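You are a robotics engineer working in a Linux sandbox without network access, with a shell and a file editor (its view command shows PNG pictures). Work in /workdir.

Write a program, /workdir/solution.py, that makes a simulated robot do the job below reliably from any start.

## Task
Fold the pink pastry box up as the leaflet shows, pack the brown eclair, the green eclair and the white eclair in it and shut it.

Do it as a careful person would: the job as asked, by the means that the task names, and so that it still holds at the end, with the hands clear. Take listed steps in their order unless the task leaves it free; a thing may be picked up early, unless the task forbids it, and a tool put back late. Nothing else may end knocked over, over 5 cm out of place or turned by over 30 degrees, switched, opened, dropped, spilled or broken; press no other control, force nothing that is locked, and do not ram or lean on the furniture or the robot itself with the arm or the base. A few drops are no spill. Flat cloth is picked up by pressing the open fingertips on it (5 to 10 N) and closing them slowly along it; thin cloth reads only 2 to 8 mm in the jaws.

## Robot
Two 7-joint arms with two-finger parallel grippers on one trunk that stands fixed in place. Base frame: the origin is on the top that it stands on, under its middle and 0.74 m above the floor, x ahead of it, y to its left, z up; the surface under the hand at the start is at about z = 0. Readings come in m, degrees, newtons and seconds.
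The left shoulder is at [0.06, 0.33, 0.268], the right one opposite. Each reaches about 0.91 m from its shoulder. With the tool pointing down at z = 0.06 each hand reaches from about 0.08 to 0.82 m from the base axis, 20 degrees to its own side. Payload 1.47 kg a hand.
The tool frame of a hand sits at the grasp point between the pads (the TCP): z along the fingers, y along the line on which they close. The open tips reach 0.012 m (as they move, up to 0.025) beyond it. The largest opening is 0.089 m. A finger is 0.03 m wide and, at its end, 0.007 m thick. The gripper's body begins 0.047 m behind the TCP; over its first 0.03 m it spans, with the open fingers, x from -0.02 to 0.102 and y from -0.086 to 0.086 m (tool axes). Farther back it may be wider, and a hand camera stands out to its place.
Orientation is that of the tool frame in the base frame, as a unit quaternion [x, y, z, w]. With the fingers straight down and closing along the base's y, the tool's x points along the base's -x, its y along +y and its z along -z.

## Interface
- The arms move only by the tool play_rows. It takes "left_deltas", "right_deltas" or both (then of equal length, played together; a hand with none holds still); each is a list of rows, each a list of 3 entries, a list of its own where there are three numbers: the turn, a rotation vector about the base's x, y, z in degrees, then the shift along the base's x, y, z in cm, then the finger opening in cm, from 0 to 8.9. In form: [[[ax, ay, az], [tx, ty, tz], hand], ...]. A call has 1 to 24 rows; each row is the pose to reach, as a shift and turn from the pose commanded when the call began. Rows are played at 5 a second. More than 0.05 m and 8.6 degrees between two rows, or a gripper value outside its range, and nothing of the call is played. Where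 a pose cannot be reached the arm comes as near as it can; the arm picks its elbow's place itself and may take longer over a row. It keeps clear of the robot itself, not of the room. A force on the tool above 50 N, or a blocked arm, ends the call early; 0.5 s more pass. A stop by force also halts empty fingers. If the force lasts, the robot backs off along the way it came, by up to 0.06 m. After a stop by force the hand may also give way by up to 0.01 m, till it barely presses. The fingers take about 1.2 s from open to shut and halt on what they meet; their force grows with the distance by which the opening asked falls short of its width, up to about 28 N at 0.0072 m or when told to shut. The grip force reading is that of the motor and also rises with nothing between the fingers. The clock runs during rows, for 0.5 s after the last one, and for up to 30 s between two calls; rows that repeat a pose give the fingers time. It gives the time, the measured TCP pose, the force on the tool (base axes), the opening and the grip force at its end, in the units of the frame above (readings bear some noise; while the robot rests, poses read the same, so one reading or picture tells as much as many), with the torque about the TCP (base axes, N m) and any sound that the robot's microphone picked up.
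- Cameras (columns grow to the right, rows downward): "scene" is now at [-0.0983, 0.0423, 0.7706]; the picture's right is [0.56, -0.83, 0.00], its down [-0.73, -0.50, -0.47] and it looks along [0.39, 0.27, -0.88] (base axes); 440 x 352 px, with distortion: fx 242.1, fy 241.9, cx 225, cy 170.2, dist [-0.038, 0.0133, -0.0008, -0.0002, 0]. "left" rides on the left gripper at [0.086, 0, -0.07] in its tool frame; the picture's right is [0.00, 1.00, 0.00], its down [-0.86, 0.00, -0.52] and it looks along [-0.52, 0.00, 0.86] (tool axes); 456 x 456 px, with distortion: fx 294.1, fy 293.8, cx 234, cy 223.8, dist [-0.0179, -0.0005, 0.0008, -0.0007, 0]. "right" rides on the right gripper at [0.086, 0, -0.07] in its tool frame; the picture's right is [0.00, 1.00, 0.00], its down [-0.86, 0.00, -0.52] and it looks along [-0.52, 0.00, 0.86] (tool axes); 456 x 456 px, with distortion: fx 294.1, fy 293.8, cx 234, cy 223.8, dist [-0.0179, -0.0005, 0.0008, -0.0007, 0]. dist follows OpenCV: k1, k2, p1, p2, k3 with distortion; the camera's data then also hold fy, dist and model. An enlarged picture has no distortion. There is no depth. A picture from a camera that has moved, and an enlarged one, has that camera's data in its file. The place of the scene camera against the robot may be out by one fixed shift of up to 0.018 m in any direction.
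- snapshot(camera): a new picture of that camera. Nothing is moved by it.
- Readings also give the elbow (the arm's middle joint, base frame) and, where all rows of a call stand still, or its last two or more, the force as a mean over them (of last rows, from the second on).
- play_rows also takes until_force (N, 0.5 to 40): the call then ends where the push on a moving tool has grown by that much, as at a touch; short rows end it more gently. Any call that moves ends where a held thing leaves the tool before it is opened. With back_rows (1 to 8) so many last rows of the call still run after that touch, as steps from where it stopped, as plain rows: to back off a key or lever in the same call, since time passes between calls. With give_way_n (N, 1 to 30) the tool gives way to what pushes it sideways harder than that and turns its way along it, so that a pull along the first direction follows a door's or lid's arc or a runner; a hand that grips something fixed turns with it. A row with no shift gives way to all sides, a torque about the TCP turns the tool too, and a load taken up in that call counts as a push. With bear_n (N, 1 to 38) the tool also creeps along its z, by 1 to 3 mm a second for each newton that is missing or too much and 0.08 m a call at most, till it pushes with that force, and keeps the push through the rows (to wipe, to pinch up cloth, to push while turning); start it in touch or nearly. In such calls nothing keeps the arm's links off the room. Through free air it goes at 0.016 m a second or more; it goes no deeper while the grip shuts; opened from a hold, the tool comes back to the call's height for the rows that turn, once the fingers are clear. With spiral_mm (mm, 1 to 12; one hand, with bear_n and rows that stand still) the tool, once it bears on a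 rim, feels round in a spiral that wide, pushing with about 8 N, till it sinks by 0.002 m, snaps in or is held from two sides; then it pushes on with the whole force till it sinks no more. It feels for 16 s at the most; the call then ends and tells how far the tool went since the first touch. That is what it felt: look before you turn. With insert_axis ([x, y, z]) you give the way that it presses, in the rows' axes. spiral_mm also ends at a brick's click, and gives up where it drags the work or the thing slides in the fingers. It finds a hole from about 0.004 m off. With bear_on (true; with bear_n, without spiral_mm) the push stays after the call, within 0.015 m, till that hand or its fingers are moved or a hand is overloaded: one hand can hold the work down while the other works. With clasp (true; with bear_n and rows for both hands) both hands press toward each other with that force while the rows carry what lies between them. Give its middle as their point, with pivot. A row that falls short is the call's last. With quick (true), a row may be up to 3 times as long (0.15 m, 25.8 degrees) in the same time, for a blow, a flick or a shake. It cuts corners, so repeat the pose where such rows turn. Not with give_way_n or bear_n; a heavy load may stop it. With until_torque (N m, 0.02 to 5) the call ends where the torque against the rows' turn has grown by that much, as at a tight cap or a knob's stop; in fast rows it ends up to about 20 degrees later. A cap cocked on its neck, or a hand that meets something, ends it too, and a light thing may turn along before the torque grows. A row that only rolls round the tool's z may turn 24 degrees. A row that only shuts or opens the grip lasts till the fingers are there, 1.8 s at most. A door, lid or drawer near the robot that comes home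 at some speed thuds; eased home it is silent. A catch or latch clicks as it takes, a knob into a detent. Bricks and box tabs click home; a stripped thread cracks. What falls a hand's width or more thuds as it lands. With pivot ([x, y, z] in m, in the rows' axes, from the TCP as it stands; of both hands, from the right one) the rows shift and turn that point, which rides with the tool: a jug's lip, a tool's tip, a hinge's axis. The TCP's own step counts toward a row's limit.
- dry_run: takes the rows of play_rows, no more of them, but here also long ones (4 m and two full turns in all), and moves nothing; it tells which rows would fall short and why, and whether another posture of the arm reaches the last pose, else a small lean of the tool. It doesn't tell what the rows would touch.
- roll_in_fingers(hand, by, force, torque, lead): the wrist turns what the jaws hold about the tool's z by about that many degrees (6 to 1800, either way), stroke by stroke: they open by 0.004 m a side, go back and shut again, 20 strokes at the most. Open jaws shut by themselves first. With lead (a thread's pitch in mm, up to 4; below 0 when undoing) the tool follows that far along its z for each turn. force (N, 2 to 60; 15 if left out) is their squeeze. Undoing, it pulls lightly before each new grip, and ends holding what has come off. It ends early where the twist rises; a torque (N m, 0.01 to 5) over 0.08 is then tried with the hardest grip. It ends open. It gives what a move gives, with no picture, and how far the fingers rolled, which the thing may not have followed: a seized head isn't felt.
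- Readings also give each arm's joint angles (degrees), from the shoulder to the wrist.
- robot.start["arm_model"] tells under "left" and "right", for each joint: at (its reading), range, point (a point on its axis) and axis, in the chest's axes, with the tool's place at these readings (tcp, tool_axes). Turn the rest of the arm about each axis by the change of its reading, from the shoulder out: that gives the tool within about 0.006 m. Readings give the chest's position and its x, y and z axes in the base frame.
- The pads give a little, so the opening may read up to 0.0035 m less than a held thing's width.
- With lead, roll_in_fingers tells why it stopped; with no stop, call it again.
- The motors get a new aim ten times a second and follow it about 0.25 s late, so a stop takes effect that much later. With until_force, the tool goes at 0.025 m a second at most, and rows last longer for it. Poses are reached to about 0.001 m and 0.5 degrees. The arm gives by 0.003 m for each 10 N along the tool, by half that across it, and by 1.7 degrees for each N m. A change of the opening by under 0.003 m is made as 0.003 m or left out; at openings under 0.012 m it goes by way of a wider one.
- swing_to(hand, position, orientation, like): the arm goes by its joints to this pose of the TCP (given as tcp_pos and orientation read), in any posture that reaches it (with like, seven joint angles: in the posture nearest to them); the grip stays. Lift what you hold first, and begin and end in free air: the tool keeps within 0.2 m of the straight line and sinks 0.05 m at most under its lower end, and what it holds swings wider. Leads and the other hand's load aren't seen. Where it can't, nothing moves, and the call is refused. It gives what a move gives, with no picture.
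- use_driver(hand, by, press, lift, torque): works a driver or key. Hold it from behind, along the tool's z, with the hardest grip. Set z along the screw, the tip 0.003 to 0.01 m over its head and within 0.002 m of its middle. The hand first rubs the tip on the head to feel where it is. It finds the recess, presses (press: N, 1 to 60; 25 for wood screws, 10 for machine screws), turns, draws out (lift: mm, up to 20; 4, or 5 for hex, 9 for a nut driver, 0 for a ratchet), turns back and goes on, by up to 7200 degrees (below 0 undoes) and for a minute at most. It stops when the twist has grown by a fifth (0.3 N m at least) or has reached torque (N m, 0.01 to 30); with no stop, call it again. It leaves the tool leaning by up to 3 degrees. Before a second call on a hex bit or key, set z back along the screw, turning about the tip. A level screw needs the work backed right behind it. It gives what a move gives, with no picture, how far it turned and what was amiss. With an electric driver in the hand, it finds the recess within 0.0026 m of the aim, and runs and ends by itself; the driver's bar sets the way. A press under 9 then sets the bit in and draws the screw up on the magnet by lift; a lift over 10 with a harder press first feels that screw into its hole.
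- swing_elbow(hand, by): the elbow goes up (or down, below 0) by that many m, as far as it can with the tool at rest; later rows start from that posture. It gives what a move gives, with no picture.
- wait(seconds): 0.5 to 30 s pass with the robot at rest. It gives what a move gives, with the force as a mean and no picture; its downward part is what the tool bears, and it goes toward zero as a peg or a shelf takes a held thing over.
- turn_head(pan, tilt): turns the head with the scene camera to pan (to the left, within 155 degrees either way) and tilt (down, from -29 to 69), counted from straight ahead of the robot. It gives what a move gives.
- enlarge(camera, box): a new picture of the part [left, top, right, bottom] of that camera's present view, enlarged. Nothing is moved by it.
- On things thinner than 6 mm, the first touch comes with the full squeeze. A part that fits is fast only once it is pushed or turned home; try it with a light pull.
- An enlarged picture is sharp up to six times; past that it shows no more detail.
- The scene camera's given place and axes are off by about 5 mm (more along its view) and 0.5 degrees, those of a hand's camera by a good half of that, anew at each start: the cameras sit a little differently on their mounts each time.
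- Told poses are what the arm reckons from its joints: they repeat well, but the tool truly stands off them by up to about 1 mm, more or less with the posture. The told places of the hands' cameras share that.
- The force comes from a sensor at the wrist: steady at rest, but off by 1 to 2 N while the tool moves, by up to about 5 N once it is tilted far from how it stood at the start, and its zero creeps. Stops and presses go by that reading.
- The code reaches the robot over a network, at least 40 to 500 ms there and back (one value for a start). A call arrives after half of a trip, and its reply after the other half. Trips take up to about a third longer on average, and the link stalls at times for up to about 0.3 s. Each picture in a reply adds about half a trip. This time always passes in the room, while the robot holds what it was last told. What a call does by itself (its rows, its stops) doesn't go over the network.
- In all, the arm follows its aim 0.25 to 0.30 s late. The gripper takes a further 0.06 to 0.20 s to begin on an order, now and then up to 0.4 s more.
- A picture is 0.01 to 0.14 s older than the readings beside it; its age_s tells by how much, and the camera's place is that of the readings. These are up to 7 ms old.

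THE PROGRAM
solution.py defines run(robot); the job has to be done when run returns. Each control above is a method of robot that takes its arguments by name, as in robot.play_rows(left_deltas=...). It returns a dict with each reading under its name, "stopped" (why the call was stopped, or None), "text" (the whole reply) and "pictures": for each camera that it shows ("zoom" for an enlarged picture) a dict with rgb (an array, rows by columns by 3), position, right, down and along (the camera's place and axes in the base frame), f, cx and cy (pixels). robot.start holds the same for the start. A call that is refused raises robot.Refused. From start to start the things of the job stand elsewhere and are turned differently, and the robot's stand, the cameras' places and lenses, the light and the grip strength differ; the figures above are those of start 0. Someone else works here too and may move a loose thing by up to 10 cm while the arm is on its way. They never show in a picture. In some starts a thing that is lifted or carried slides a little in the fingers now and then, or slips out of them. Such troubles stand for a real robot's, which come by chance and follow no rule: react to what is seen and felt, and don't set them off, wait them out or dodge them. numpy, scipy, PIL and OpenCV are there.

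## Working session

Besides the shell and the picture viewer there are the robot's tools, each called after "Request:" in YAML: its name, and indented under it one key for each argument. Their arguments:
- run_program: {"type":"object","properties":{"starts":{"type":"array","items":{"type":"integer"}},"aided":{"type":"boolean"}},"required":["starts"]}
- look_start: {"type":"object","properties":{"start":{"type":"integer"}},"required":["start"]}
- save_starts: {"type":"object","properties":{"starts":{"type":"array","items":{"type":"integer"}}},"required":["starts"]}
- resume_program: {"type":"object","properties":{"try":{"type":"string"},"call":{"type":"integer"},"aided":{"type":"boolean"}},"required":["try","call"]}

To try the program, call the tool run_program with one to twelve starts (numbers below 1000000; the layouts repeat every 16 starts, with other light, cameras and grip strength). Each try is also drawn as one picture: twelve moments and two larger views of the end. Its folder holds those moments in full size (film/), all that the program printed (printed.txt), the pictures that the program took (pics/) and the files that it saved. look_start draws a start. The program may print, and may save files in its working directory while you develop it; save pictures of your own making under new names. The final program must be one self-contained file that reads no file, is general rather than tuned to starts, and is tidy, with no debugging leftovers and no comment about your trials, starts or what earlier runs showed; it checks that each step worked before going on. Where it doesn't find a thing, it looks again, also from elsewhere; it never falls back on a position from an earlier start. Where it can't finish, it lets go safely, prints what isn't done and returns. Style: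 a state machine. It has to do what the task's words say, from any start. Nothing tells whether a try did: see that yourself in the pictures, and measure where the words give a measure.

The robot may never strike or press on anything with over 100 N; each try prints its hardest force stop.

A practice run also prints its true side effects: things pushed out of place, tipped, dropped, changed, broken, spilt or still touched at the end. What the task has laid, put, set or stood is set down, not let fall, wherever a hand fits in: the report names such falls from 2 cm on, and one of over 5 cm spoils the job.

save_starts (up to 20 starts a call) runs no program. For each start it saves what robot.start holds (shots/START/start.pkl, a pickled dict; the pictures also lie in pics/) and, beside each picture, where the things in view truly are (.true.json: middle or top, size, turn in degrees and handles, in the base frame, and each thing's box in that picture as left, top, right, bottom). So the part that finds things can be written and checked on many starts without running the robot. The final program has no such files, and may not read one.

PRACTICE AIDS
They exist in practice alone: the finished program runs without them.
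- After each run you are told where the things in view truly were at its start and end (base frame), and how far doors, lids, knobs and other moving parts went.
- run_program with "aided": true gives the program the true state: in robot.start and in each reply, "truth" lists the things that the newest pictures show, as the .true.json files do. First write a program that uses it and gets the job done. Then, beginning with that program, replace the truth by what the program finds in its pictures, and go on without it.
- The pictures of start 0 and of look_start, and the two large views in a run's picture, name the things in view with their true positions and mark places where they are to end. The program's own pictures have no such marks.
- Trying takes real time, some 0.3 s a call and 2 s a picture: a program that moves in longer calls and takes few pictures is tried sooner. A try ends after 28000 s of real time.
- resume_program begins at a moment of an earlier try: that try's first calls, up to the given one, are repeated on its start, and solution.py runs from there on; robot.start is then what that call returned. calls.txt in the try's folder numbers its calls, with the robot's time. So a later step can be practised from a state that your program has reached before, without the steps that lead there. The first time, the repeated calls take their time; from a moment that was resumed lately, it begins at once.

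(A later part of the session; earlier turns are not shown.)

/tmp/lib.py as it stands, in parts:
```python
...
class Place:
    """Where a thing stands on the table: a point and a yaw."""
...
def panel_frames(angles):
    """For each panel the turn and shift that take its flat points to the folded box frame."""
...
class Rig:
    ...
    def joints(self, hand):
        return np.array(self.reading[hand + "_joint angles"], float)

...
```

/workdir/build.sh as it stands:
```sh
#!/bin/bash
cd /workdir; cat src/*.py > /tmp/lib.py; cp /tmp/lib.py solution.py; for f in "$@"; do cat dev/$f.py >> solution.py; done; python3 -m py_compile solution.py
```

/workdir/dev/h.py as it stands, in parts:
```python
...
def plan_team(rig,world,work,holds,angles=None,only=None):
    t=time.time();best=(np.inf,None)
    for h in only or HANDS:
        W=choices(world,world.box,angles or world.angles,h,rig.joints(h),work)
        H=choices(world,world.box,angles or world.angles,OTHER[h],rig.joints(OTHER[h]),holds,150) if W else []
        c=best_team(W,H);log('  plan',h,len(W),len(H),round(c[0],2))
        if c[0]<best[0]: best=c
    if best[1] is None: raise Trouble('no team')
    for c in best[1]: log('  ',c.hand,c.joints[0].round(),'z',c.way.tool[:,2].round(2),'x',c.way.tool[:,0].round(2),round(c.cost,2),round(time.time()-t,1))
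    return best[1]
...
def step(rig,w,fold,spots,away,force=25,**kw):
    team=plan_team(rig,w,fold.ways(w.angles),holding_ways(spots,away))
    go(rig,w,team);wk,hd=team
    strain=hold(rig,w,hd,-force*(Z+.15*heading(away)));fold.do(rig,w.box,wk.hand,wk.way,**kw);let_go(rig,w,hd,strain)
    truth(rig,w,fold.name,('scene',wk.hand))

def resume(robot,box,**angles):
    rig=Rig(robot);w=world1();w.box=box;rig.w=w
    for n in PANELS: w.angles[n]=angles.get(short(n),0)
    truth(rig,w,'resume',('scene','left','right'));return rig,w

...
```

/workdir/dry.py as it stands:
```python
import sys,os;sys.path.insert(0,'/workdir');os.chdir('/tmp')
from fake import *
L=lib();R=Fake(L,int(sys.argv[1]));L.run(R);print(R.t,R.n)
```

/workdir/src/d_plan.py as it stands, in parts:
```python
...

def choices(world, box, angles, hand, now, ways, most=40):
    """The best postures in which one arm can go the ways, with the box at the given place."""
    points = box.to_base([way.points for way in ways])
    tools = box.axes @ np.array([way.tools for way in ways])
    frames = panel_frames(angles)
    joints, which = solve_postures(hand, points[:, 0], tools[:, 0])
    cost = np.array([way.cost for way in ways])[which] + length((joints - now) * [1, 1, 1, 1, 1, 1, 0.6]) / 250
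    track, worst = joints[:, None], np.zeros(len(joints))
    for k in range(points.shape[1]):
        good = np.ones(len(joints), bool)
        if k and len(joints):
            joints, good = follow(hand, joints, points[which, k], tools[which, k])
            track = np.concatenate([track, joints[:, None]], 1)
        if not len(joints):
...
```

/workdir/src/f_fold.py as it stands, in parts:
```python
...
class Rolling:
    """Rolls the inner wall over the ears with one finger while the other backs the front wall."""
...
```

```bash
cd /workdir && python3 - <<'E'
s=open('src/d_plan.py').read()
s=s.replace("def choices(world, box, angles, hand, now, ways, most=40):","def choices(world, box, angles, hand, now, ways, most=40, worked=()):")
s=s.replace("    frames = panel_frames(angles)\n    joints, which","    frames = {name: frame for name, frame in panel_frames(angles).items() if name not in worked}\n    joints, which")
open('src/d_plan.py','w').write(s)
s=open('dev/h.py').read()
s=s.replace("rig.joints(h),work)","rig.joints(h),work,worked=('front wall','wall top','inner wall'))")
open('dev/h.py','w').write(s)
E
cat > dev/t3.py <<'E'
def run(robot):
    rig,w=resume(robot,Place(.273,-.02,0),rs=65,ls=65,lfe=75,rfe=75,lbe=75,rbe=75,fw=42,iw=18)
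    step(rig,w,Rolling(),[(-.04,.11),(.04,.11),(0,.11)],90,15)
E
./build.sh h t3 && python3 dry.py 1; head -5 /tmp/log.txt
```

```text
resume t 0.0 box [ 0.273 -0.02 ] 0 0 tilt None {} FL [0. 0. 0.] FR [0. 0. 0.]
  plan left 4 150 inf
  plan right 0 0 infTraceback (most recent call last):
  File "/workdir/dry.py", line 3, in <module>
    L=lib();R=Fake(L,int(sys.argv[1]));L.run(R);print(R.t,R.n)
                                       ~~~~~^^^
  File "/workdir/solution.py", line 875, in run
    step(rig,w,Rolling(),[(-.04,.11),(.04,.11),(0,.11)],90,15)
    ~~~~^^^^^^^^^^^^^^^^^^^^^^^^^^^^^^^^^^^^^^^^^^^^^^^^^^^^^^
  File "/workdir/solution.py", line 860, in step
    team=plan_team(rig,w,fold.ways(w.angles),holding_ways(spots,away))
  File "/workdir/solution.py", line 832, in plan_team
    if best[1] is None: raise Trouble('no team')
                        ^^^^^^^^^^^^^^^^^^^^^^^^
sol.Trouble: no team
```

```bash
cd /workdir && ls && wc src/* dev/*
```

```text
__pycache__
build.sh
dev
dry.py
fake.py
last.sh
lay.py
mk.sh
mont.py
pics
runs
shots
solution.py
src
start0
topdown.py
util.py
view
  144   665  5095 src/a_geometry.py
  137   994  6734 src/b_arm.py
   86   379  3765 src/c_rig.py
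  219  1226 10446 src/d_plan.py
  196  1129  9308 src/f_fold.py
   53   209  3066 dev/base0.py
   19    21   785 dev/e1.py
   28    37  1213 dev/e2.py
   40    55  2068 dev/e3.py
   26    43  1272 dev/e4.py
   38    79  1997 dev/e5.py
   43    89  2066 dev/e6.py
   90   256  4804 dev/h.py
   66   167  3618 dev/kin0.py
   27    48  1641 dev/t1.py
   13    20   980 dev/t2.py
    3     4   174 dev/t3.py
   12    20  1014 dev/t4.py
   11    21   513 dev/t5.py
 1251  5462 60559 total
```

```bash
cd /workdir && cat src/a_geometry.py src/b_arm.py src/c_rig.py
```

```text
"""Folds the pastry box as its leaflet shows, packs the three eclairs and shuts the lid."""
import itertools

import cv2
import numpy as np
from scipy import ndimage, optimize
from scipy.spatial.transform import Rotation

HANDS = ("left", "right")
OTHER = {"left": "right", "right": "left"}
X, Y, Z = np.eye(3)


class Trouble(Exception):
    """A step did not go as it should; the state machine decides what follows."""


# ---------------------------------------------------------------- geometry

def unit(v):
    v = np.asarray(v, float)
    return v / np.linalg.norm(v, axis=-1, keepdims=True)


def length(v):
    return np.sqrt(np.einsum("...i,...i", v, v))


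def turn(axis, degrees):
    return Rotation.from_rotvec(unit(axis) * np.radians(degrees)).as_matrix()


def heading(degrees):
    return turn(Z, degrees)[:, 0]


def bearing(v):
    return np.degrees(np.arctan2(v[1], v[0]))


def wrap(degrees, period=360):
    return (degrees + period / 2) % period - period / 2


def transposed(m):
    return np.swapaxes(m, -1, -2)


def apply(m, v):
    return (m @ np.asarray(v)[..., None])[..., 0]


def pointing_down(yaw, lean=0.0, toward=0.0):
    """Tool axes with the camera side at `yaw` and the wrist leaning to the bearing `toward`."""
    return turn(heading(toward + 90), lean) @ turn(Z, yaw) @ np.diag([1.0, -1.0, -1.0])


class Place:
    """Where a thing stands on the table: a point and a yaw."""

    def __init__(self, x, y, yaw):
        self.origin = np.array([x, y, 0.0])
        self.yaw = yaw
        self.axes = turn(Z, yaw)

    def to_base(self, points):
        return np.asarray(points) @ self.axes.T + self.origin

    def to_local(self, points):
        return (np.asarray(points) - self.origin) @ self.axes

    def moved(self, dx, dy, dyaw=0.0):
        return Place(self.origin[0] + dx, self.origin[1] + dy, self.yaw + dyaw)


def block_distance(points, low, high):
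    beyond = np.maximum(np.asarray(low) - points, points - np.asarray(high))
    return length(np.maximum(beyond, 0)) + np.minimum(beyond.max(-1), 0)


# ---------------------------------------------------------------- the box
# Box frame: origin under the middle of the floor, x to the right side, y to the lid.

CARD = 0.003


class Panel:
    """A stiff piece of the blank: its outline when flat and the crease that it hangs on."""

    def __init__(self, parent, crease, outward, outline):
        self.parent = parent
        self.pivot = np.array([crease[0] / 1000, crease[1] / 1000, CARD / 2])
        self.outward = np.array([*outward, 0.0])
        self.axis = np.cross(self.outward, Z)
        self.outline = np.array([[x / 1000, y / 1000, CARD / 2] for x, y in outline])
        if np.cross(self.outline, np.roll(self.outline, -1, 0))[:, 2].sum() < 0:
            self.outline = self.outline[::-1]
        self.low = self.outline.min(0) - Z * CARD / 2
        self.high = self.outline.max(0) + Z * CARD / 2
        self.depth = ((self.outline - self.pivot) @ self.outward).max()


def blank_panels():
    """The cut of the blank, in mm."""
    def mirrored(half):
        return half + [(-x, y) for x, y in reversed(half)]

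    panels = {
        "floor": Panel(None, (0, 0), (0, 1), mirrored([(76.5, -69), (76.5, 69)])),
        "front wall": Panel("floor", (0, -69), (0, -1), mirrored([(78, -69), (78, -121)])),
        "wall top": Panel("front wall", (0, -121), (0, -1), mirrored([(74, -121), (74, -128)])),
        "inner wall": Panel("wall top", (0, -128), (0, -1), mirrored(
            [(73.5, -128), (71, -177), (59, -177), (57, -179.5), (26, -179.5), (24, -177)])),
        "back wall": Panel("floor", (0, 69), (0, 1), mirrored([(76.5, 69), (76.5, 120)])),
        "lid": Panel("back wall", (0, 120), (0, 1), mirrored([(72, 120), (72, 247.5)])),
        "lid flap": Panel("lid", (0, 247.5), (0, 1), mirrored([(66.5, 247.5), (56, 290)])),
    }
    for word, s in (("left", -1), ("right", 1)):
        side = word + " side"
        panels[side] = Panel("floor", (76.5 * s, 0), (s, 0), [
            (x * s, y) for x, y in [(76.5, -66), (127.5, -66), (127.5, 66), (76.5, 66)]])
        for end, e in (("front", -1), ("back", 1)):
            panels[f"{word} {end} ear"] = Panel(side, (76.5 * s, 66 * e), (0, e), [
                (x * s, y * e) for x, y in
                [(79.5, 66), (125.5, 66), (125.5, 105), (115.5, 125), (79.5, 125)]])
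        panels[word + " lid wing"] = Panel("lid", (72 * s, 184), (s, 0), [
            (x * s, y) for x, y in [(72, 126), (80.5, 127.5), (89, 133), (98, 142.5), (106.5, 156),
                                    (114.5, 173), (114.5, 224), (72, 241.5)]])
    return panels


PANELS = blank_panels()


def panel_frames(angles):
    """For each panel the turn and shift that take its flat points to the folded box frame."""
    frames = {None: (np.eye(3), np.zeros(3))}
    for name, panel in PANELS.items():
        axes, shift = frames[panel.parent]
        fold = turn(panel.axis, angles.get(name, 0.0))
        frames[name] = (axes @ fold, shift + axes @ (panel.pivot - fold @ panel.pivot))
    del frames[None]
    return frames


# ---------------------------------------------------------------- the arms

SHOULDER = {"left": np.array([0.06, 0.33, 0.268]), "right": np.array([0.06, -0.33, 0.268])}
JOINT_SIGN = {"left": np.array([-1.0, 1, -1, 1, -1, 1, -1]), "right": np.ones(7)}
JOINT_LOW = np.array([-175.0, -116, -175, -3, -175, -95, -175])
JOINT_HIGH = np.array([175.0, 118, 175, 181, 175, 178, 175])
UPPER_ARM = np.array([0.0525, 0, 0.293])
FOREARM = np.array([-0.0775, 0, 0.3425])
WRIST_TO_TCP = np.array([-0.076, 0, 0.2468])
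JOINT_STIFFNESS = np.array([1500, 1500, 600, 600, 600, 600, 600])
FINGER_HALF_WIDTH = 0.015
FINGER_THICKNESS = 0.0055

# Link number, two end points, radius (mm) and sphere count of the left arm's hull.
ARM_HULL = [
    (0, (0, 0, -245), (0, 0, -120), 52, 4), (1, (0, 5, -75), (0, 25, 0), 52, 3),
    (1, (0, -30, 0), (0, -30, 0), 52, 1), (2, (0, -83, 0), (0, -83, 100), 49, 3),
    (2, (0, -40, 105), (0, 0, 110), 48, 2), (2, (0, 0, 160), (0, 0, 210), 49, 2),
    (3, (25, -10, 250), (52, -20, 293), 49, 2), (3, (52, 28, 293), (52, 28, 293), 46, 1),
    (4, (0, 72, 0), (-77, 72, 80), 44, 3), (4, (-77, 35, 90), (-77, 35, 90), 44, 1),
    (4, (-77, 0, 95), (-77, 0, 220), 44, 4), (5, (0, 45, -85), (0, 55, 0), 39, 3),
    (6, (0, -10, 0), (0, 20, 0), 44, 2), (6, (-38, -3, 0), (-38, -3, 0), 44, 1),
    (6, (-76, 0, -15), (-76, 0, 97), 43, 4),
]
ARM_LINK = np.array([link for link, _, _, _, n in ARM_HULL for _ in range(n)])
ARM_CENTRE = np.vstack([np.linspace(a, b, n) for _, a, b, _, n in ARM_HULL]) / 1000
HAND_RADIUS = [37, 37, 40, 40, 24, 14, 29, 17, 17, 15, 15, 15, 15]
RADIUS = np.array([r for _, _, _, r, n in ARM_HULL for _ in range(n)] + HAND_RADIUS) / 1000
LINK = np.concatenate([ARM_LINK, np.full(len(HAND_RADIUS), 7)])
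MOVING = slice(4, None)
PALM = slice(len(ARM_LINK), -4)
FINGERS = slice(-4, None)


def tip_reach(gap):
    """How far the fingertips stand beyond the TCP; the linkage swings them on an arc."""
    return np.sqrt(0.055 ** 2 - (gap / 2 - 0.009) ** 2) - 0.0299


def hand_centres(gap):
    tip, half = tip_reach(gap), gap / 2
    body = [(0, 0.018, -0.08), (0, -0.018, -0.08), (0, 0.01, -0.115), (0, -0.01, -0.115),
            (0.093, 0, -0.082), (0.06, 0, -0.103), (-0.042, 0, -0.1)]
    jaw = [(0.036 + 0.78 * half, tip - 0.073), (half + 0.005, tip - 0.036), (half + 0.003, tip - 0.012)]
    return np.array(body + [(0, s * y, z) for y, z in jaw for s in (1, -1)])


def about(axis, radians):
    """Stacks of turns about a coordinate axis (1 for y, 2 for z)."""
    i, j = (axis + 1) % 3, (axis + 2) % 3
    m = np.zeros(np.shape(radians) + (3, 3))
    m[..., axis, axis] = 1
    m[..., i, i] = m[..., j, j] = np.cos(radians)
    m[..., j, i] = np.sin(radians)
    m[..., i, j] = -m[..., j, i]
    return m


class Postures:
    """Forward kinematics of one arm for a stack of joint readings."""

    def __init__(self, hand, joints):
        self.hand = hand
        angles = np.radians(np.atleast_2d(joints)) * JOINT_SIGN[hand] + np.pi * np.eye(7)[6]
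        axes = [np.tile(np.eye(3), (len(angles), 1, 1))]
        for i in range(7):
            axes.append(axes[-1] @ about(1 if i % 2 else 2, angles[:, i]))
        shoulder = np.tile(SHOULDER[hand], (len(angles), 1))
        self.elbow = shoulder + axes[3] @ UPPER_ARM
        wrist = self.elbow + axes[4] @ FOREARM
        self.tcp = wrist + axes[6] @ WRIST_TO_TCP
        self.tool = axes[7]
        self.axes = np.stack(axes, 1)
        self.origins = np.stack([shoulder] * 4 + [self.elbow, wrist, wrist, self.tcp], 1)

    def jacobian(self):
        spin = np.stack([self.axes[:, i + 1, :, 1 if i % 2 else 2] for i in range(7)], 1)
        spin = spin * JOINT_SIGN[self.hand][:, None]
        return transposed(np.concatenate([np.cross(spin, self.tcp[:, None] - self.origins[:, 1:]), spin], 2))

    def give(self):
        """How far the tool gives under a force, in m for each N."""
        jac, along = self.jacobian()[:, :3], self.tool[:, :, 2:]
        return jac / JOINT_STIFFNESS @ transposed(jac) + 1.4e-4 * np.eye(3) + 1e-4 * along @ transposed(along)

    def spheres(self, gap):
        mirror = [1, 1 if self.hand == "left" else -1, 1]
        local = np.vstack([ARM_CENTRE * mirror, hand_centres(gap)])
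        parts = [local[LINK == i] @ transposed(self.axes[:, i]) + self.origins[:, i, None] for i in range(8)]
        return np.concatenate(parts, 1)


def joint_margin(joints):
    return np.minimum(joints - JOINT_LOW, JOINT_HIGH - joints).min(-1)


def solve_postures(hand, points, tools, step=8):
    """All postures, by steps of the last joint, for a stack of poses; also the pose of each."""
    t7 = np.radians(np.arange(-164.0, 165, step))
    wrist_axes = np.reshape(tools, (-1, 1, 3, 3)) @ about(2, -t7 - np.pi)
    span = np.reshape(points, (-1, 1, 3)) - wrist_axes @ WRIST_TO_TCP - SHOULDER[hand]
    a, b = length(UPPER_ARM), length(FOREARM)
    bend = np.arctan2(UPPER_ARM[0], UPPER_ARM[2]) - np.arctan2(FOREARM[0], FOREARM[2])
    found = []
    with np.errstate(invalid="ignore"):
        t4 = np.arccos((length(span) ** 2 - a * a - b * b) / (2 * a * b)) + bend
        u = about(1, -t4) @ UPPER_ARM + FOREARM
        v = apply(transposed(wrist_axes), span)
        roll = np.arcsin(-v[..., 1] / u[..., 0])
        for t5, s in itertools.product((roll, np.pi - roll), (1, -1)):
            t6 = np.arctan2(u[..., 0] * np.cos(t5), u[..., 2]) - np.arctan2(v[..., 0], v[..., 2])
            m = wrist_axes @ about(1, -t6) @ about(2, -t5) @ about(1, -t4)
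            found.append(np.stack([np.arctan2(s * m[..., 1, 2], s * m[..., 0, 2]), s * np.arccos(m[..., 2, 2]),
                                   np.arctan2(s * m[..., 2, 1], -s * m[..., 2, 0]), t4, t5, t6, t7 + 0 * t4], -1))
        joints = wrap(np.degrees(np.concatenate(found, 1)) * JOINT_SIGN[hand])
        good = joint_margin(joints) > 8
    return joints[good], np.nonzero(good)[0]


def follow(hand, joints, points, tools):
    """The postures that the controller takes for nearby poses: the least joint motion."""
    for _ in range(3):
        arm = Postures(hand, joints)
        twist = np.cross(transposed(arm.tool), transposed(tools)).sum(-2) / 2
        miss = np.concatenate([points - arm.tcp, twist], 1)
        jac = arm.jacobian()
        pull = np.linalg.solve(jac @ transposed(jac) + 1e-5 * np.eye(6), miss[..., None])
        joints = joints + np.degrees(transposed(jac) @ pull)[..., 0]
    return joints, length(miss) < 0.002


def hull_gap(a, radius_a, b, radius_b):
    """The least distance between two (stacks of) sets of spheres."""
    squared = length(a)[..., :, None] ** 2 + length(b)[..., None, :] ** 2 - 2 * a @ transposed(b)
    return (np.sqrt(np.maximum(squared, 0)) - radius_a[:, None] - radius_b).min((-1, -2))


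class Rig:
    """The robot's calls in terms of absolute poses; keeps the newest readings."""

    def __init__(self, robot):
        self.robot = robot
        self.reading = robot.start
        self.aim = {hand: self.pose(hand) for hand in HANDS}
        self.gap = {hand: float(np.clip(self.opening(hand), 0, 0.089)) for hand in HANDS}
        self.heard = ""

    def pose(self, hand):
        return (np.array(self.reading[hand + "_tcp_pos"]),
                Rotation.from_quat(self.reading[hand + "_orientation"]).as_matrix())

    def joints(self, hand):
        return np.array(self.reading[hand + "_joint angles"], float)

    def force(self, hand):
        return np.array(self.reading.get(hand + "_mean force", self.reading[hand + "_force"]))

    def opening(self, hand):
        return self.reading[hand + "_finger_gap"]

    def spheres(self, hand):
        return Postures(hand, self.joints(hand)).spheres(self.gap[hand])[0]

    def give(self, hand):
        return Postures(hand, self.joints(hand)).give()[0]

    def call(self, name, **arguments):
        try:
            self.reading = getattr(self.robot, name)(**arguments)
        except self.robot.Refused as refusal:
            raise Trouble(f"{name} was refused: {refusal}")
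        self.heard += self.reading["text"]
        stopped = self.reading["stopped"]
        if stopped:
            self.aim = {hand: self.pose(hand) for hand in HANDS}
            if "as much as was asked" not in stopped:
                raise Trouble(stopped)
        return bool(stopped)

    def play(self, hand, poses, gap=None, **options):
        """Plays poses as rows; tells whether a touch ended them."""
        gaps = np.broadcast_to(self.gap[hand] if gap is None else gap, len(poses))
        for first in range(0, len(poses), 24):
            part = list(zip(poses, gaps))[first:first + 24]
            point, tool = self.aim[hand]
            rows = [[Rotation.from_matrix(t @ tool.T).as_rotvec(degrees=True).tolist(),
                     ((p - point) * 100).tolist(), float(g * 100)] for (p, t), g in part]
            self.gap[hand] = float(part[-1][1])
            if self.call("play_rows", **{hand + "_deltas": rows}, **options):
                return True
            self.aim[hand] = part[-1][0]
            if hand + " hand out of reach" in self.reading["text"]:
                self.aim[hand] = self.pose(hand)
                raise Trouble(f"the {hand} hand fell short")
        return False

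    def through(self, hand, points, tool=None, gap=None, step=0.02, rows=1, **options):
        """Goes along straight lines through the points, `step` m a row at most."""
        point, old = self.aim[hand]
        tool = old if tool is None else tool
        poses = []
        for goal in np.reshape(points, (-1, 3)):
            twist = Rotation.from_matrix(tool @ old.T).as_rotvec()
            n = int(max(rows, np.ceil(length(goal - point) / step), np.ceil(np.degrees(length(twist)) / 7)))
            poses += [(point + (goal - point) * k / n, Rotation.from_rotvec(twist * k / n).as_matrix() @ old)
                      for k in range(1, n + 1)]
            point, old = goal, tool
        return self.play(hand, poses, gap, **options)

    def shift(self, hand, by, **options):
        return self.through(hand, self.aim[hand][0] + by, **options)

    def grip(self, hand, gap):
        if abs(gap - self.gap[hand]) > 1e-4:
            self.shift(hand, 0 * Z, gap=gap)

    def swing(self, hand, joints):
        arm = Postures(hand, joints)
        self.call("swing_to", hand=hand, position=arm.tcp[0].tolist(), like=[float(q) for q in joints],
                  orientation=Rotation.from_matrix(arm.tool[0]).as_quat().tolist())
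        self.aim[hand] = (arm.tcp[0], arm.tool[0])
```

```bash
cd /workdir && cat src/d_plan.py src/f_fold.py
```

```text
# ---------------------------------------------------------------- planning

LEAFLET = np.array([0.21, 0.0965, 0.265])    # half width, half depth, height
TRAY = np.array([0.105, 0.07, 0.032])
PILLAR_RADIUS = 0.06
POST = np.array([[0, 0, 0.02], [0.02, 0, 0.07], [-0.06, 0, 0.05]]
                + [[-0.03 - 0.07 * t, 0, 0.11 + 0.66 * t] for t in np.linspace(0, 1, 17)] + [[-0.12, 0, 0.8]])
POST_RADIUS = np.array([0.062, 0.055, 0.06] + [0.038] * 17 + [0.1])


class World:
    """What is known of the things on the table."""

    def __init__(self):
        self.box = self.leaflet = self.tray = self.table = None
        self.angles = dict.fromkeys(PANELS, 0.0)

    def leaflet_distance(self, points):
        local = self.leaflet.to_local(points)
        face = (local + Y * LEAFLET[1]) @ unit([0, -LEAFLET[2], 2 * LEAFLET[1]])
        return np.maximum(block_distance(local, -LEAFLET, LEAFLET), face - 0.004)

    def tray_distance(self, points):
        return block_distance(self.tray.to_local(points), -TRAY, TRAY)

    def wall_distance(self, points):
        return 0.72 - np.abs(points[..., 1])

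    def room_gap(self, hand, spheres):
        """Clearance of an arm from itself and from all but the box and the other arm."""
        centres = spheres[:, MOVING]
        near = np.minimum(self.leaflet_distance(centres), self.tray_distance(centres))
        pillar = block_distance(centres, SHOULDER[OTHER[hand]] * [1, 1, 0], SHOULDER[OTHER[hand]]) - PILLAR_RADIUS
        near = np.minimum(np.minimum(near, pillar), self.wall_distance(centres))
        return np.min([
            (near - RADIUS[MOVING]).min(1),
            (spheres[:, 4:-4, 2] - RADIUS[4:-4]).min(1),
            hull_gap(centres, RADIUS[MOVING], POST, POST_RADIUS),
            hull_gap(spheres[:, LINK <= 2], RADIUS[LINK <= 2], spheres[:, LINK >= 5], RADIUS[LINK >= 5]),
            hull_gap(spheres[:, (LINK == 3) | (LINK == 4)], RADIUS[(LINK == 3) | (LINK == 4)],
                     spheres[:, LINK == 7], RADIUS[LINK == 7])], 0)


def card_gap(box, frames, spheres, part):
    """Clearance of a part of the hand from the panels of the box."""
    local = box.to_local(spheres[:, part])
    return np.min([(block_distance((local - shift) @ axes, PANELS[name].low, PANELS[name].high)
                    - RADIUS[part]).min(1) for name, (axes, shift) in frames.items()], 0)


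class Way:
    """One way for a hand to do its share of a step: TCP points in the box frame, from free air."""

    def __init__(self, points, tool, gap, cost=0.0, **details):
        self.points = np.array(points)
        self.tools = np.broadcast_to(tool, (len(points), 3, 3))
        self.tool = self.tools[0]
        self.gap = gap
        self.cost = cost
        self.__dict__.update(details)


class Choice:
    """A way together with the hand and the postures that carry it out."""

    def __init__(self, hand, way, joints, cost):
        self.hand, self.way, self.joints, self.cost = hand, way, joints, cost
        self.spheres = Postures(hand, joints).spheres(way.gap)


def tightness(gap, wanted=0.03):
    return 3 * np.maximum(1 - gap / wanted, 0) ** 2


def choices(world, box, angles, hand, now, ways, most=40, worked=()):
    """The best postures in which one arm can go the ways, with the box at the given place."""
    points = box.to_base([way.points for way in ways])
    tools = box.axes @ np.array([way.tools for way in ways])
    frames = {name: frame for name, frame in panel_frames(angles).items() if name not in worked}
    joints, which = solve_postures(hand, points[:, 0], tools[:, 0])
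    cost = np.array([way.cost for way in ways])[which] + length((joints - now) * [1, 1, 1, 1, 1, 1, 0.6]) / 250
    track, worst = joints[:, None], np.zeros(len(joints))
    for k in range(points.shape[1]):
        good = np.ones(len(joints), bool)
        if k and len(joints):
            joints, good = follow(hand, joints, points[which, k], tools[which, k])
            track = np.concatenate([track, joints[:, None]], 1)
        if not len(joints):
            return []
        arm = Postures(hand, joints)
        spheres = arm.spheres(ways[0].gap)
        gap = world.room_gap(hand, spheres)
        jac = arm.jacobian() * np.array([1, 1, 1, 0.25, 0.25, 0.25])[:, None]
        agility = np.sqrt(np.abs(np.linalg.eigvalsh(jac @ transposed(jac))[:, 0]))
        good &= (gap > 0.008) & (joint_margin(joints) > 8) & (agility > 0.025)
        good &= card_gap(box, frames, spheres, PALM) > 0.001
        worst = np.maximum(worst, tightness(gap) + tightness(joint_margin(joints), 25) + tightness(agility, 0.07)
                           + 2 * np.maximum(0.5 - arm.elbow[:, 2], 0))
        joints, which, cost, track, worst = (a[good] for a in (joints, which, cost, track, worst))
    kept = []
    for i in np.argsort(cost + worst):
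        if all(which[i] != which[j] or np.abs(track[i, 0] - track[j, 0]).max() > 40 for j in kept):
            kept.append(i)
            if len(kept) == most:
                break
    return [Choice(hand, ways[which[i]], track[i], cost[i] + worst[i]) for i in kept]


def best_team(workers, holders):
    """The cheapest pair of choices that keep clear of each other, and its cost."""
    best = (np.inf, None)
    if holders:
        held = np.array([holder.spheres[:, MOVING] for holder in holders])
        costs = np.array([holder.cost for holder in holders])
        for worker in workers:
            if worker.cost + costs[0] > best[0]:
                break
            work, r = worker.spheres[:, MOVING], RADIUS[MOVING]
            gap = np.min([hull_gap(held[:, -1], r, spheres, r) for spheres in work]
                         + [hull_gap(held[:, 0], r, work[k], r) for k in (0, -1)], 0)
            total = np.where(gap > 0.008, worker.cost + costs + tightness(gap), np.inf)
            if total.min() < best[0]:
                best = (total.min(), [worker, holders[total.argmin()]])
    return best


class Route:
    """Finds a way by the joints for one arm while the other stands still."""

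    def __init__(self, world, hand, gap, other_spheres, start, goal):
        self.world, self.hand, self.gap, self.other = world, hand, gap, other_spheres
        self.frames = panel_frames(world.angles)
        self.ends = np.array([start, goal])
        self.end_gaps = self.clearance(self.ends)

    def clearance(self, joints):
        spheres = Postures(self.hand, joints).spheres(self.gap)
        return np.min([self.world.room_gap(self.hand, spheres),
                       hull_gap(spheres[:, MOVING], RADIUS[MOVING], self.other, RADIUS),
                       card_gap(self.world.box, self.frames, spheres, LINK >= 6),
                       spheres[:, FINGERS, 2].min(1) - 0.02], 0)

    def free_part(self, a, b):
        """The postures from a toward b up to the first tight one, and whether that is all."""
        joints = np.linspace(a, b, int(np.abs(b - a).max() / 2.5) + 2)
        away = np.abs(joints[:, None] - self.ends).max(-1)
        wanted = np.minimum((self.end_gaps - 0.003 + away * 0.0003).min(1), 0.025)
        tight = np.nonzero(self.clearance(joints) < wanted)[0]
        return (joints[:tight[0]], False) if len(tight) else (joints, True)

    def find(self, rounds=300):
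        start, goal = self.ends
        if self.free_part(start, goal)[1]:
            return [start, goal]
        random = np.random.default_rng(0)
        trees = [[[start]], [[goal]]]
        for n in range(rounds):
            target = start + (goal - start) * random.uniform(0, 1, 7) + random.normal(0, 15 + n / 6, 7)
            target = np.clip(target - random.uniform(0, 30) * np.eye(7)[3], JOINT_LOW + 8, JOINT_HIGH - 8)
            halves = {}
            for side in (n % 2, 1 - n % 2):
                branch = min(trees[side], key=lambda path: length(path[-1] - target))
                part, whole = self.free_part(branch[-1], target)
                if len(part) < 4 and not whole:
                    break
                target = part[-1 if whole else -2]
                halves[side] = branch + [target]
                trees[side].append(halves[side])
            if len(halves) == 2 and whole:
                return self.shortened(halves[0] + halves[1][-2::-1], random)
        return None

    def shortened(self, path, random):
        for _ in range(40):
            if len(path) == 2:
                break
            i = random.integers(1, len(path) - 1)
            nearer = path[i] + ((path[i - 1] + path[i + 1]) / 2 - path[i]) * random.uniform(0, 1, 7) ** 2
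            if self.free_part(path[i - 1], path[i + 1])[1]:
                del path[i]
            elif self.free_part(path[i - 1], nearer)[1] and self.free_part(nearer, path[i + 1])[1]:
                path[i] = nearer
        return path


def rest_postures(hand, now):
    """Postures that take an arm up and out of the other's way, the nearest first."""
    found = [np.array([swivel, lean, 0, bend, 0, 180 - lean - bend, np.clip(now[6], -150, 150)])
             for swivel in (0, -20, 20) for lean, bend in ((-25, 120), (-10, 100))]
    return sorted(found, key=lambda joints: length(joints - now))


def travel(rig, world, goals):
    """Brings one or both arms to the given postures, one after the other."""
    def routes(legs):
        at, found = {hand: rig.joints(hand) for hand in HANDS}, []
        for hand, goal in legs:
            other = Postures(OTHER[hand], at[OTHER[hand]]).spheres(rig.gap[OTHER[hand]])[0]
            found.append(Route(world, hand, rig.gap[hand], other, at[hand], goal))
            at[hand] = goal
        if min(route.end_gaps[1] for route in found) < 0.003:
            return None
        paths = list(itertools.takewhile(bool, (route.find() for route in found)))
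        return paths if len(paths) == len(legs) else None

    orders = [list(order) for order in itertools.permutations(goals.items())]
    orders += [[(OTHER[order[0][0]], rest)] + order for order in orders
               for rest in rest_postures(OTHER[order[0][0]], rig.joints(OTHER[order[0][0]]))]
    for legs in orders:
        paths = routes(legs)
        if paths:
            for (hand, _), path in zip(legs, paths):
                for a, b in zip(path, path[1:]):
                    for joints in np.linspace(a, b, int(np.abs((b - a) * [1, 1, 1, 1, 1, 1, 0.5]).max() / 50) + 2)[1:]:
                        rig.swing(hand, joints)
            return
    raise Trouble("no free way for the arms")



# ---------------------------------------------------------------- holding and folding

ABOVE_WALLS = 0.075
EDGE_PUSH = 19


def standing_on(spots, tool, gap):
    """The TCP that puts the lowest part of the fingertips on a spot."""
    corners = np.array([(x * FINGER_HALF_WIDTH, y * (gap / 2 + FINGER_THICKNESS), tip_reach(gap))
                        for x in (-1, 1) for y in (-1, 1)]) @ tool.T
    return np.asarray(spots) - corners[corners[:, 2] < corners[:, 2].min() + 1e-4].mean(0)


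class Crease:
    """A panel's crease in the box frame, with the panel itself unfolded."""

    def __init__(self, name, angles):
        panel = PANELS[name]
        axes, shift = panel_frames(angles)[panel.parent]
        self.pivot = axes @ panel.pivot + shift
        self.outward, self.axis, self.up = axes @ panel.outward, axes @ panel.axis, axes @ Z

    def at(self, radius, degrees, behind=CARD / 2):
        """A point on the outer face of the panel folded that far."""
        c, s = np.cos(np.radians(degrees)), np.sin(np.radians(degrees))
        return self.pivot + self.outward * (radius * c + behind * s) + self.up * (radius * s - behind * c)


def holding_ways(spots, away):
    """Shut fingers pressing on one of the spots, upright or leaning away from the work."""
    ways = []
    for x, y in spots:
        for lean, toward in [(0, 0)] + [(lean, away + t) for lean in (20, 35) for t in (-60, 0, 60)]:
            for yaw in range(0, 360, 45):
                tool = pointing_down(toward + yaw, lean, toward)
                point = standing_on([x, y, CARD], tool, 0)
                ways.append(Way([point + tool[:, 2] * ABOVE_WALLS / tool[2, 2], point], tool, 0.0, lean / 100))
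    return ways


def touch_down(rig, hand, point):
    """Lowers the hand to where it should touch; tells how much higher it did."""
    rig.through(hand, point + 0.005 * Z)
    if not rig.through(hand, point - 0.005 * Z, step=0.001, until_force=2):
        raise Trouble("felt nothing under the fingers")
    return rig.aim[hand][0][2] - point[2]


def hold(rig, world, choice, force):
    """Presses on the card with a force given in the box frame, and keeps pressing."""
    touch_down(rig, choice.hand, world.box.to_base(choice.way.points[-1]))
    push = world.box.axes @ force
    strain = rig.give(choice.hand) @ push
    rig.shift(choice.hand, 0 * Z, rows=int(length(push) / 2.5), bear_n=float(push @ unit(strain)), bear_on=True,
              insert_axis=unit(strain).tolist())
    return strain


def let_go(rig, world, choice, strain):
    eased = rig.aim[choice.hand][0] - strain
    rig.through(choice.hand, [eased, eased + 0.015 * Z], rows=2)
    rig.aim[choice.hand] = rig.pose(choice.hand)
    rig.through(choice.hand, world.box.to_base(choice.way.points[0]))


class Raising:
    """Lifts a flat panel by friction on its cut edge, then folds it past upright so that it stays."""

    def __init__(self, name, over, alongs):
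        self.name, self.over, self.alongs = name, over, alongs
        self.crease = Crease(name, {})
        self.reach = PANELS[name].depth
        self.radius = self.reach - 0.006

    def ways(self, angles):
        crease, ways = self.crease, []
        out = bearing(crease.outward)
        for along, yaw, lean in itertools.product(self.alongs, (0, 180), (0, -20, 20)):
            tool = pointing_down(out + yaw, lean, out + 90)
            offset = standing_on(crease.outward * FINGER_HALF_WIDTH, tool, 0) + crease.axis * along
            start = crease.at(self.reach + 0.01, 0)
            end = crease.at(self.reach + 0.01, self.over / 2)
            spots = [start + ABOVE_WALLS * Z, start, crease.at(self.radius, 45), crease.at(self.radius, 90),
                     crease.at(self.radius, self.over), end + 0.025 * Z]
            ways.append(Way(spots + offset, tool, 0.0, abs(lean) / 60, offset=offset))
        return ways

    def feel_edge(self, rig, box, hand, way):
        """Touches the table and the edge; gives the map from card points to TCP points."""
        error = Z * (touch_down(rig, hand, box.to_base(way.points[1])) - 0.0002)
        edge, outward = box.to_base(self.crease.at(self.reach, 0) + way.offset) + error, box.axes @ self.crease.outward
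        if rig.through(hand, edge - 0.006 * outward, box.axes @ way.tool, step=0.001, until_force=2.5):
            error = error + outward * ((rig.aim[hand][0] - edge) @ outward)
        log('   edge error',error*1e3)
        return lambda points: box.to_base(points + way.offset) + error

    def squeezed_arc(self, rig, box, hand, crease, reach):
        """The first 48 degrees of the edge's way, with the push that makes it follow."""
        give = box.axes.T @ rig.give(hand) @ box.axes
        return [crease.at(reach, a) + give @ (EDGE_PUSH * (crease.at(0, a) - crease.at(1, a)) - Z * (a == 0))
                for a in (0, 0, 0, 5, 12, 21, 30, 39, 48)]

    def do(self, rig, box, hand, way):
        place = self.feel_edge(rig, box, hand, way)
        path = self.squeezed_arc(rig, box, hand, self.crease, self.reach)
        path += [self.crease.at(self.radius - 0.002 * (a < 70), a) for a in (*np.linspace(57, self.over, 12), self.over)]
        rig.through(hand, place(path))
        st(rig,hand,'   over')
        self.withdraw(rig, box, hand, way, place)

    def withdraw(self, rig, box, hand, way, place):
        path = [self.crease.at(self.radius, a) for a in np.linspace(self.over, self.over / 2, 6)[1:]]
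        path.append(self.crease.at(self.reach + 0.01, self.over / 2))
        rig.through(hand, [*place(path), box.to_base(way.points[-1])])


class RaisingFront(Raising):
    """The front wall hangs behind two more creases: its edge is first bent off the table."""

    def __init__(self):
        super().__init__("front wall", 103, (0,))
        self.reach, self.radius = 0.108, 0.089

    def do(self, rig, box, hand, way):
        place = self.feel_edge(rig, box, hand, way)
        top = Crease("wall top", {})
        top.pivot = top.pivot - 0.0035 * Y
        path = self.squeezed_arc(rig, box, hand, top, 0.0525)
        path += [top.at(0.045, 56), top.at(0.045, 56), top.at(0.07, 45), top.at(0.062, 2), top.at(0.062, 2)]
        rig.through(hand, place(path))
        peek(rig,'bent')
        lift = [self.crease.at(0.102, a) - 0.012 * Z for a in np.linspace(8, 80, 12)]
        rig.through(hand, place(lift + [self.crease.at(self.radius, a) for a in (86, 93, 100, self.over, self.over)]))
        peek(rig,'over')
        self.withdraw(rig, box, hand, way, place)


class Sweeping:
    """Swings an ear of a raised side inward with an upright finger."""

    def __init__(self, name, over=135):
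        self.name, self.over = name, over

    def path(self, angles, tool, degrees):
        panel = PANELS[self.name]
        hinge = Crease(panel.parent, {}).at(0.028, angles[panel.parent]) * X + panel.pivot * Y + 0.012 * Z
        inward = -PANELS[panel.parent].outward
        points = []
        for a in np.radians(degrees):
            ahead = inward * np.cos(a) - panel.outward * np.sin(a)
            girth = np.abs(ahead @ tool[:, :2]) @ [FINGER_HALF_WIDTH, 0.01]
            points.append(hinge + 0.036 * (panel.outward * np.cos(a) + inward * np.sin(a)) - ahead * girth)
        return np.array(points) - tool[:, 2] * tip_reach(0)

    def ways(self, angles):
        ways = []
        for yaw in range(0, 360, 30):
            tool = pointing_down(yaw)
            path = self.path(angles, tool, [angles[self.name] - 30, 50, self.over, 65])
            lift = (ABOVE_WALLS - 0.005) * Z
            ways.append(Way([path[0] + lift, *path, path[-1] + lift], tool, 0.0))
        return ways

    def do(self, rig, box, hand, way, angles):
        sweep = [*np.linspace(angles[self.name] - 30, self.over, 12), self.over, 110, 90, 65]
        rig.through(hand, box.to_base([*self.path(angles, way.tool, sweep), way.points[-1]]), step=0.025)


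class Rolling:
    """Rolls the inner wall over the ears with one finger while the other backs the front wall."""

    name = "inner wall"
    # y of the inner pad, y of the outer pad, height of the tips
    STAGES = np.array([(-0.16, -0.205, 0.125), (-0.16, -0.205, 0.058), (-0.125, -0.17, 0.074), (-0.085, -0.13, 0.085),
                       (-0.055, -0.1, 0.084), (-0.042, -0.087, 0.07), (-0.04, -0.085, 0.046),
                       (-0.038, -0.0705, 0.043), (-0.04, -0.0705, 0.025), (-0.053, -0.0705, 0.018),
                       (-0.0625, -0.0685, 0.018)])

    def points(self):
        gaps = self.STAGES[:, 0] - self.STAGES[:, 1]
        return np.stack([0 * gaps, self.STAGES[:, :2].mean(1), self.STAGES[:, 2] + tip_reach(gaps)], 1), gaps

    def ways(self, angles):
        points, gaps = self.points()
        return [Way([*points[[0, 1, 4, -1]], points[-1] + 0.06 * Z], pointing_down(yaw), gaps[0]) for yaw in (0, 180)]

    def do(self, rig, box, hand, way):
        points, gaps = self.points()
        for k in range(1, len(points)):
            n = int(length(points[k] - points[k - 1]) / 0.008) + 2
            rig.through(hand, box.to_base(points[k]), rows=n, gap=np.linspace(gaps[k - 1], gaps[k], n + 1)[1:] if k < 10 else gaps[k])
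            peek(rig,f'{k} {rig.opening(hand)}')
        rig.grip(hand,.025);peek(rig,'open')
        rig.through(hand, box.to_base(way.points[-1]))
```

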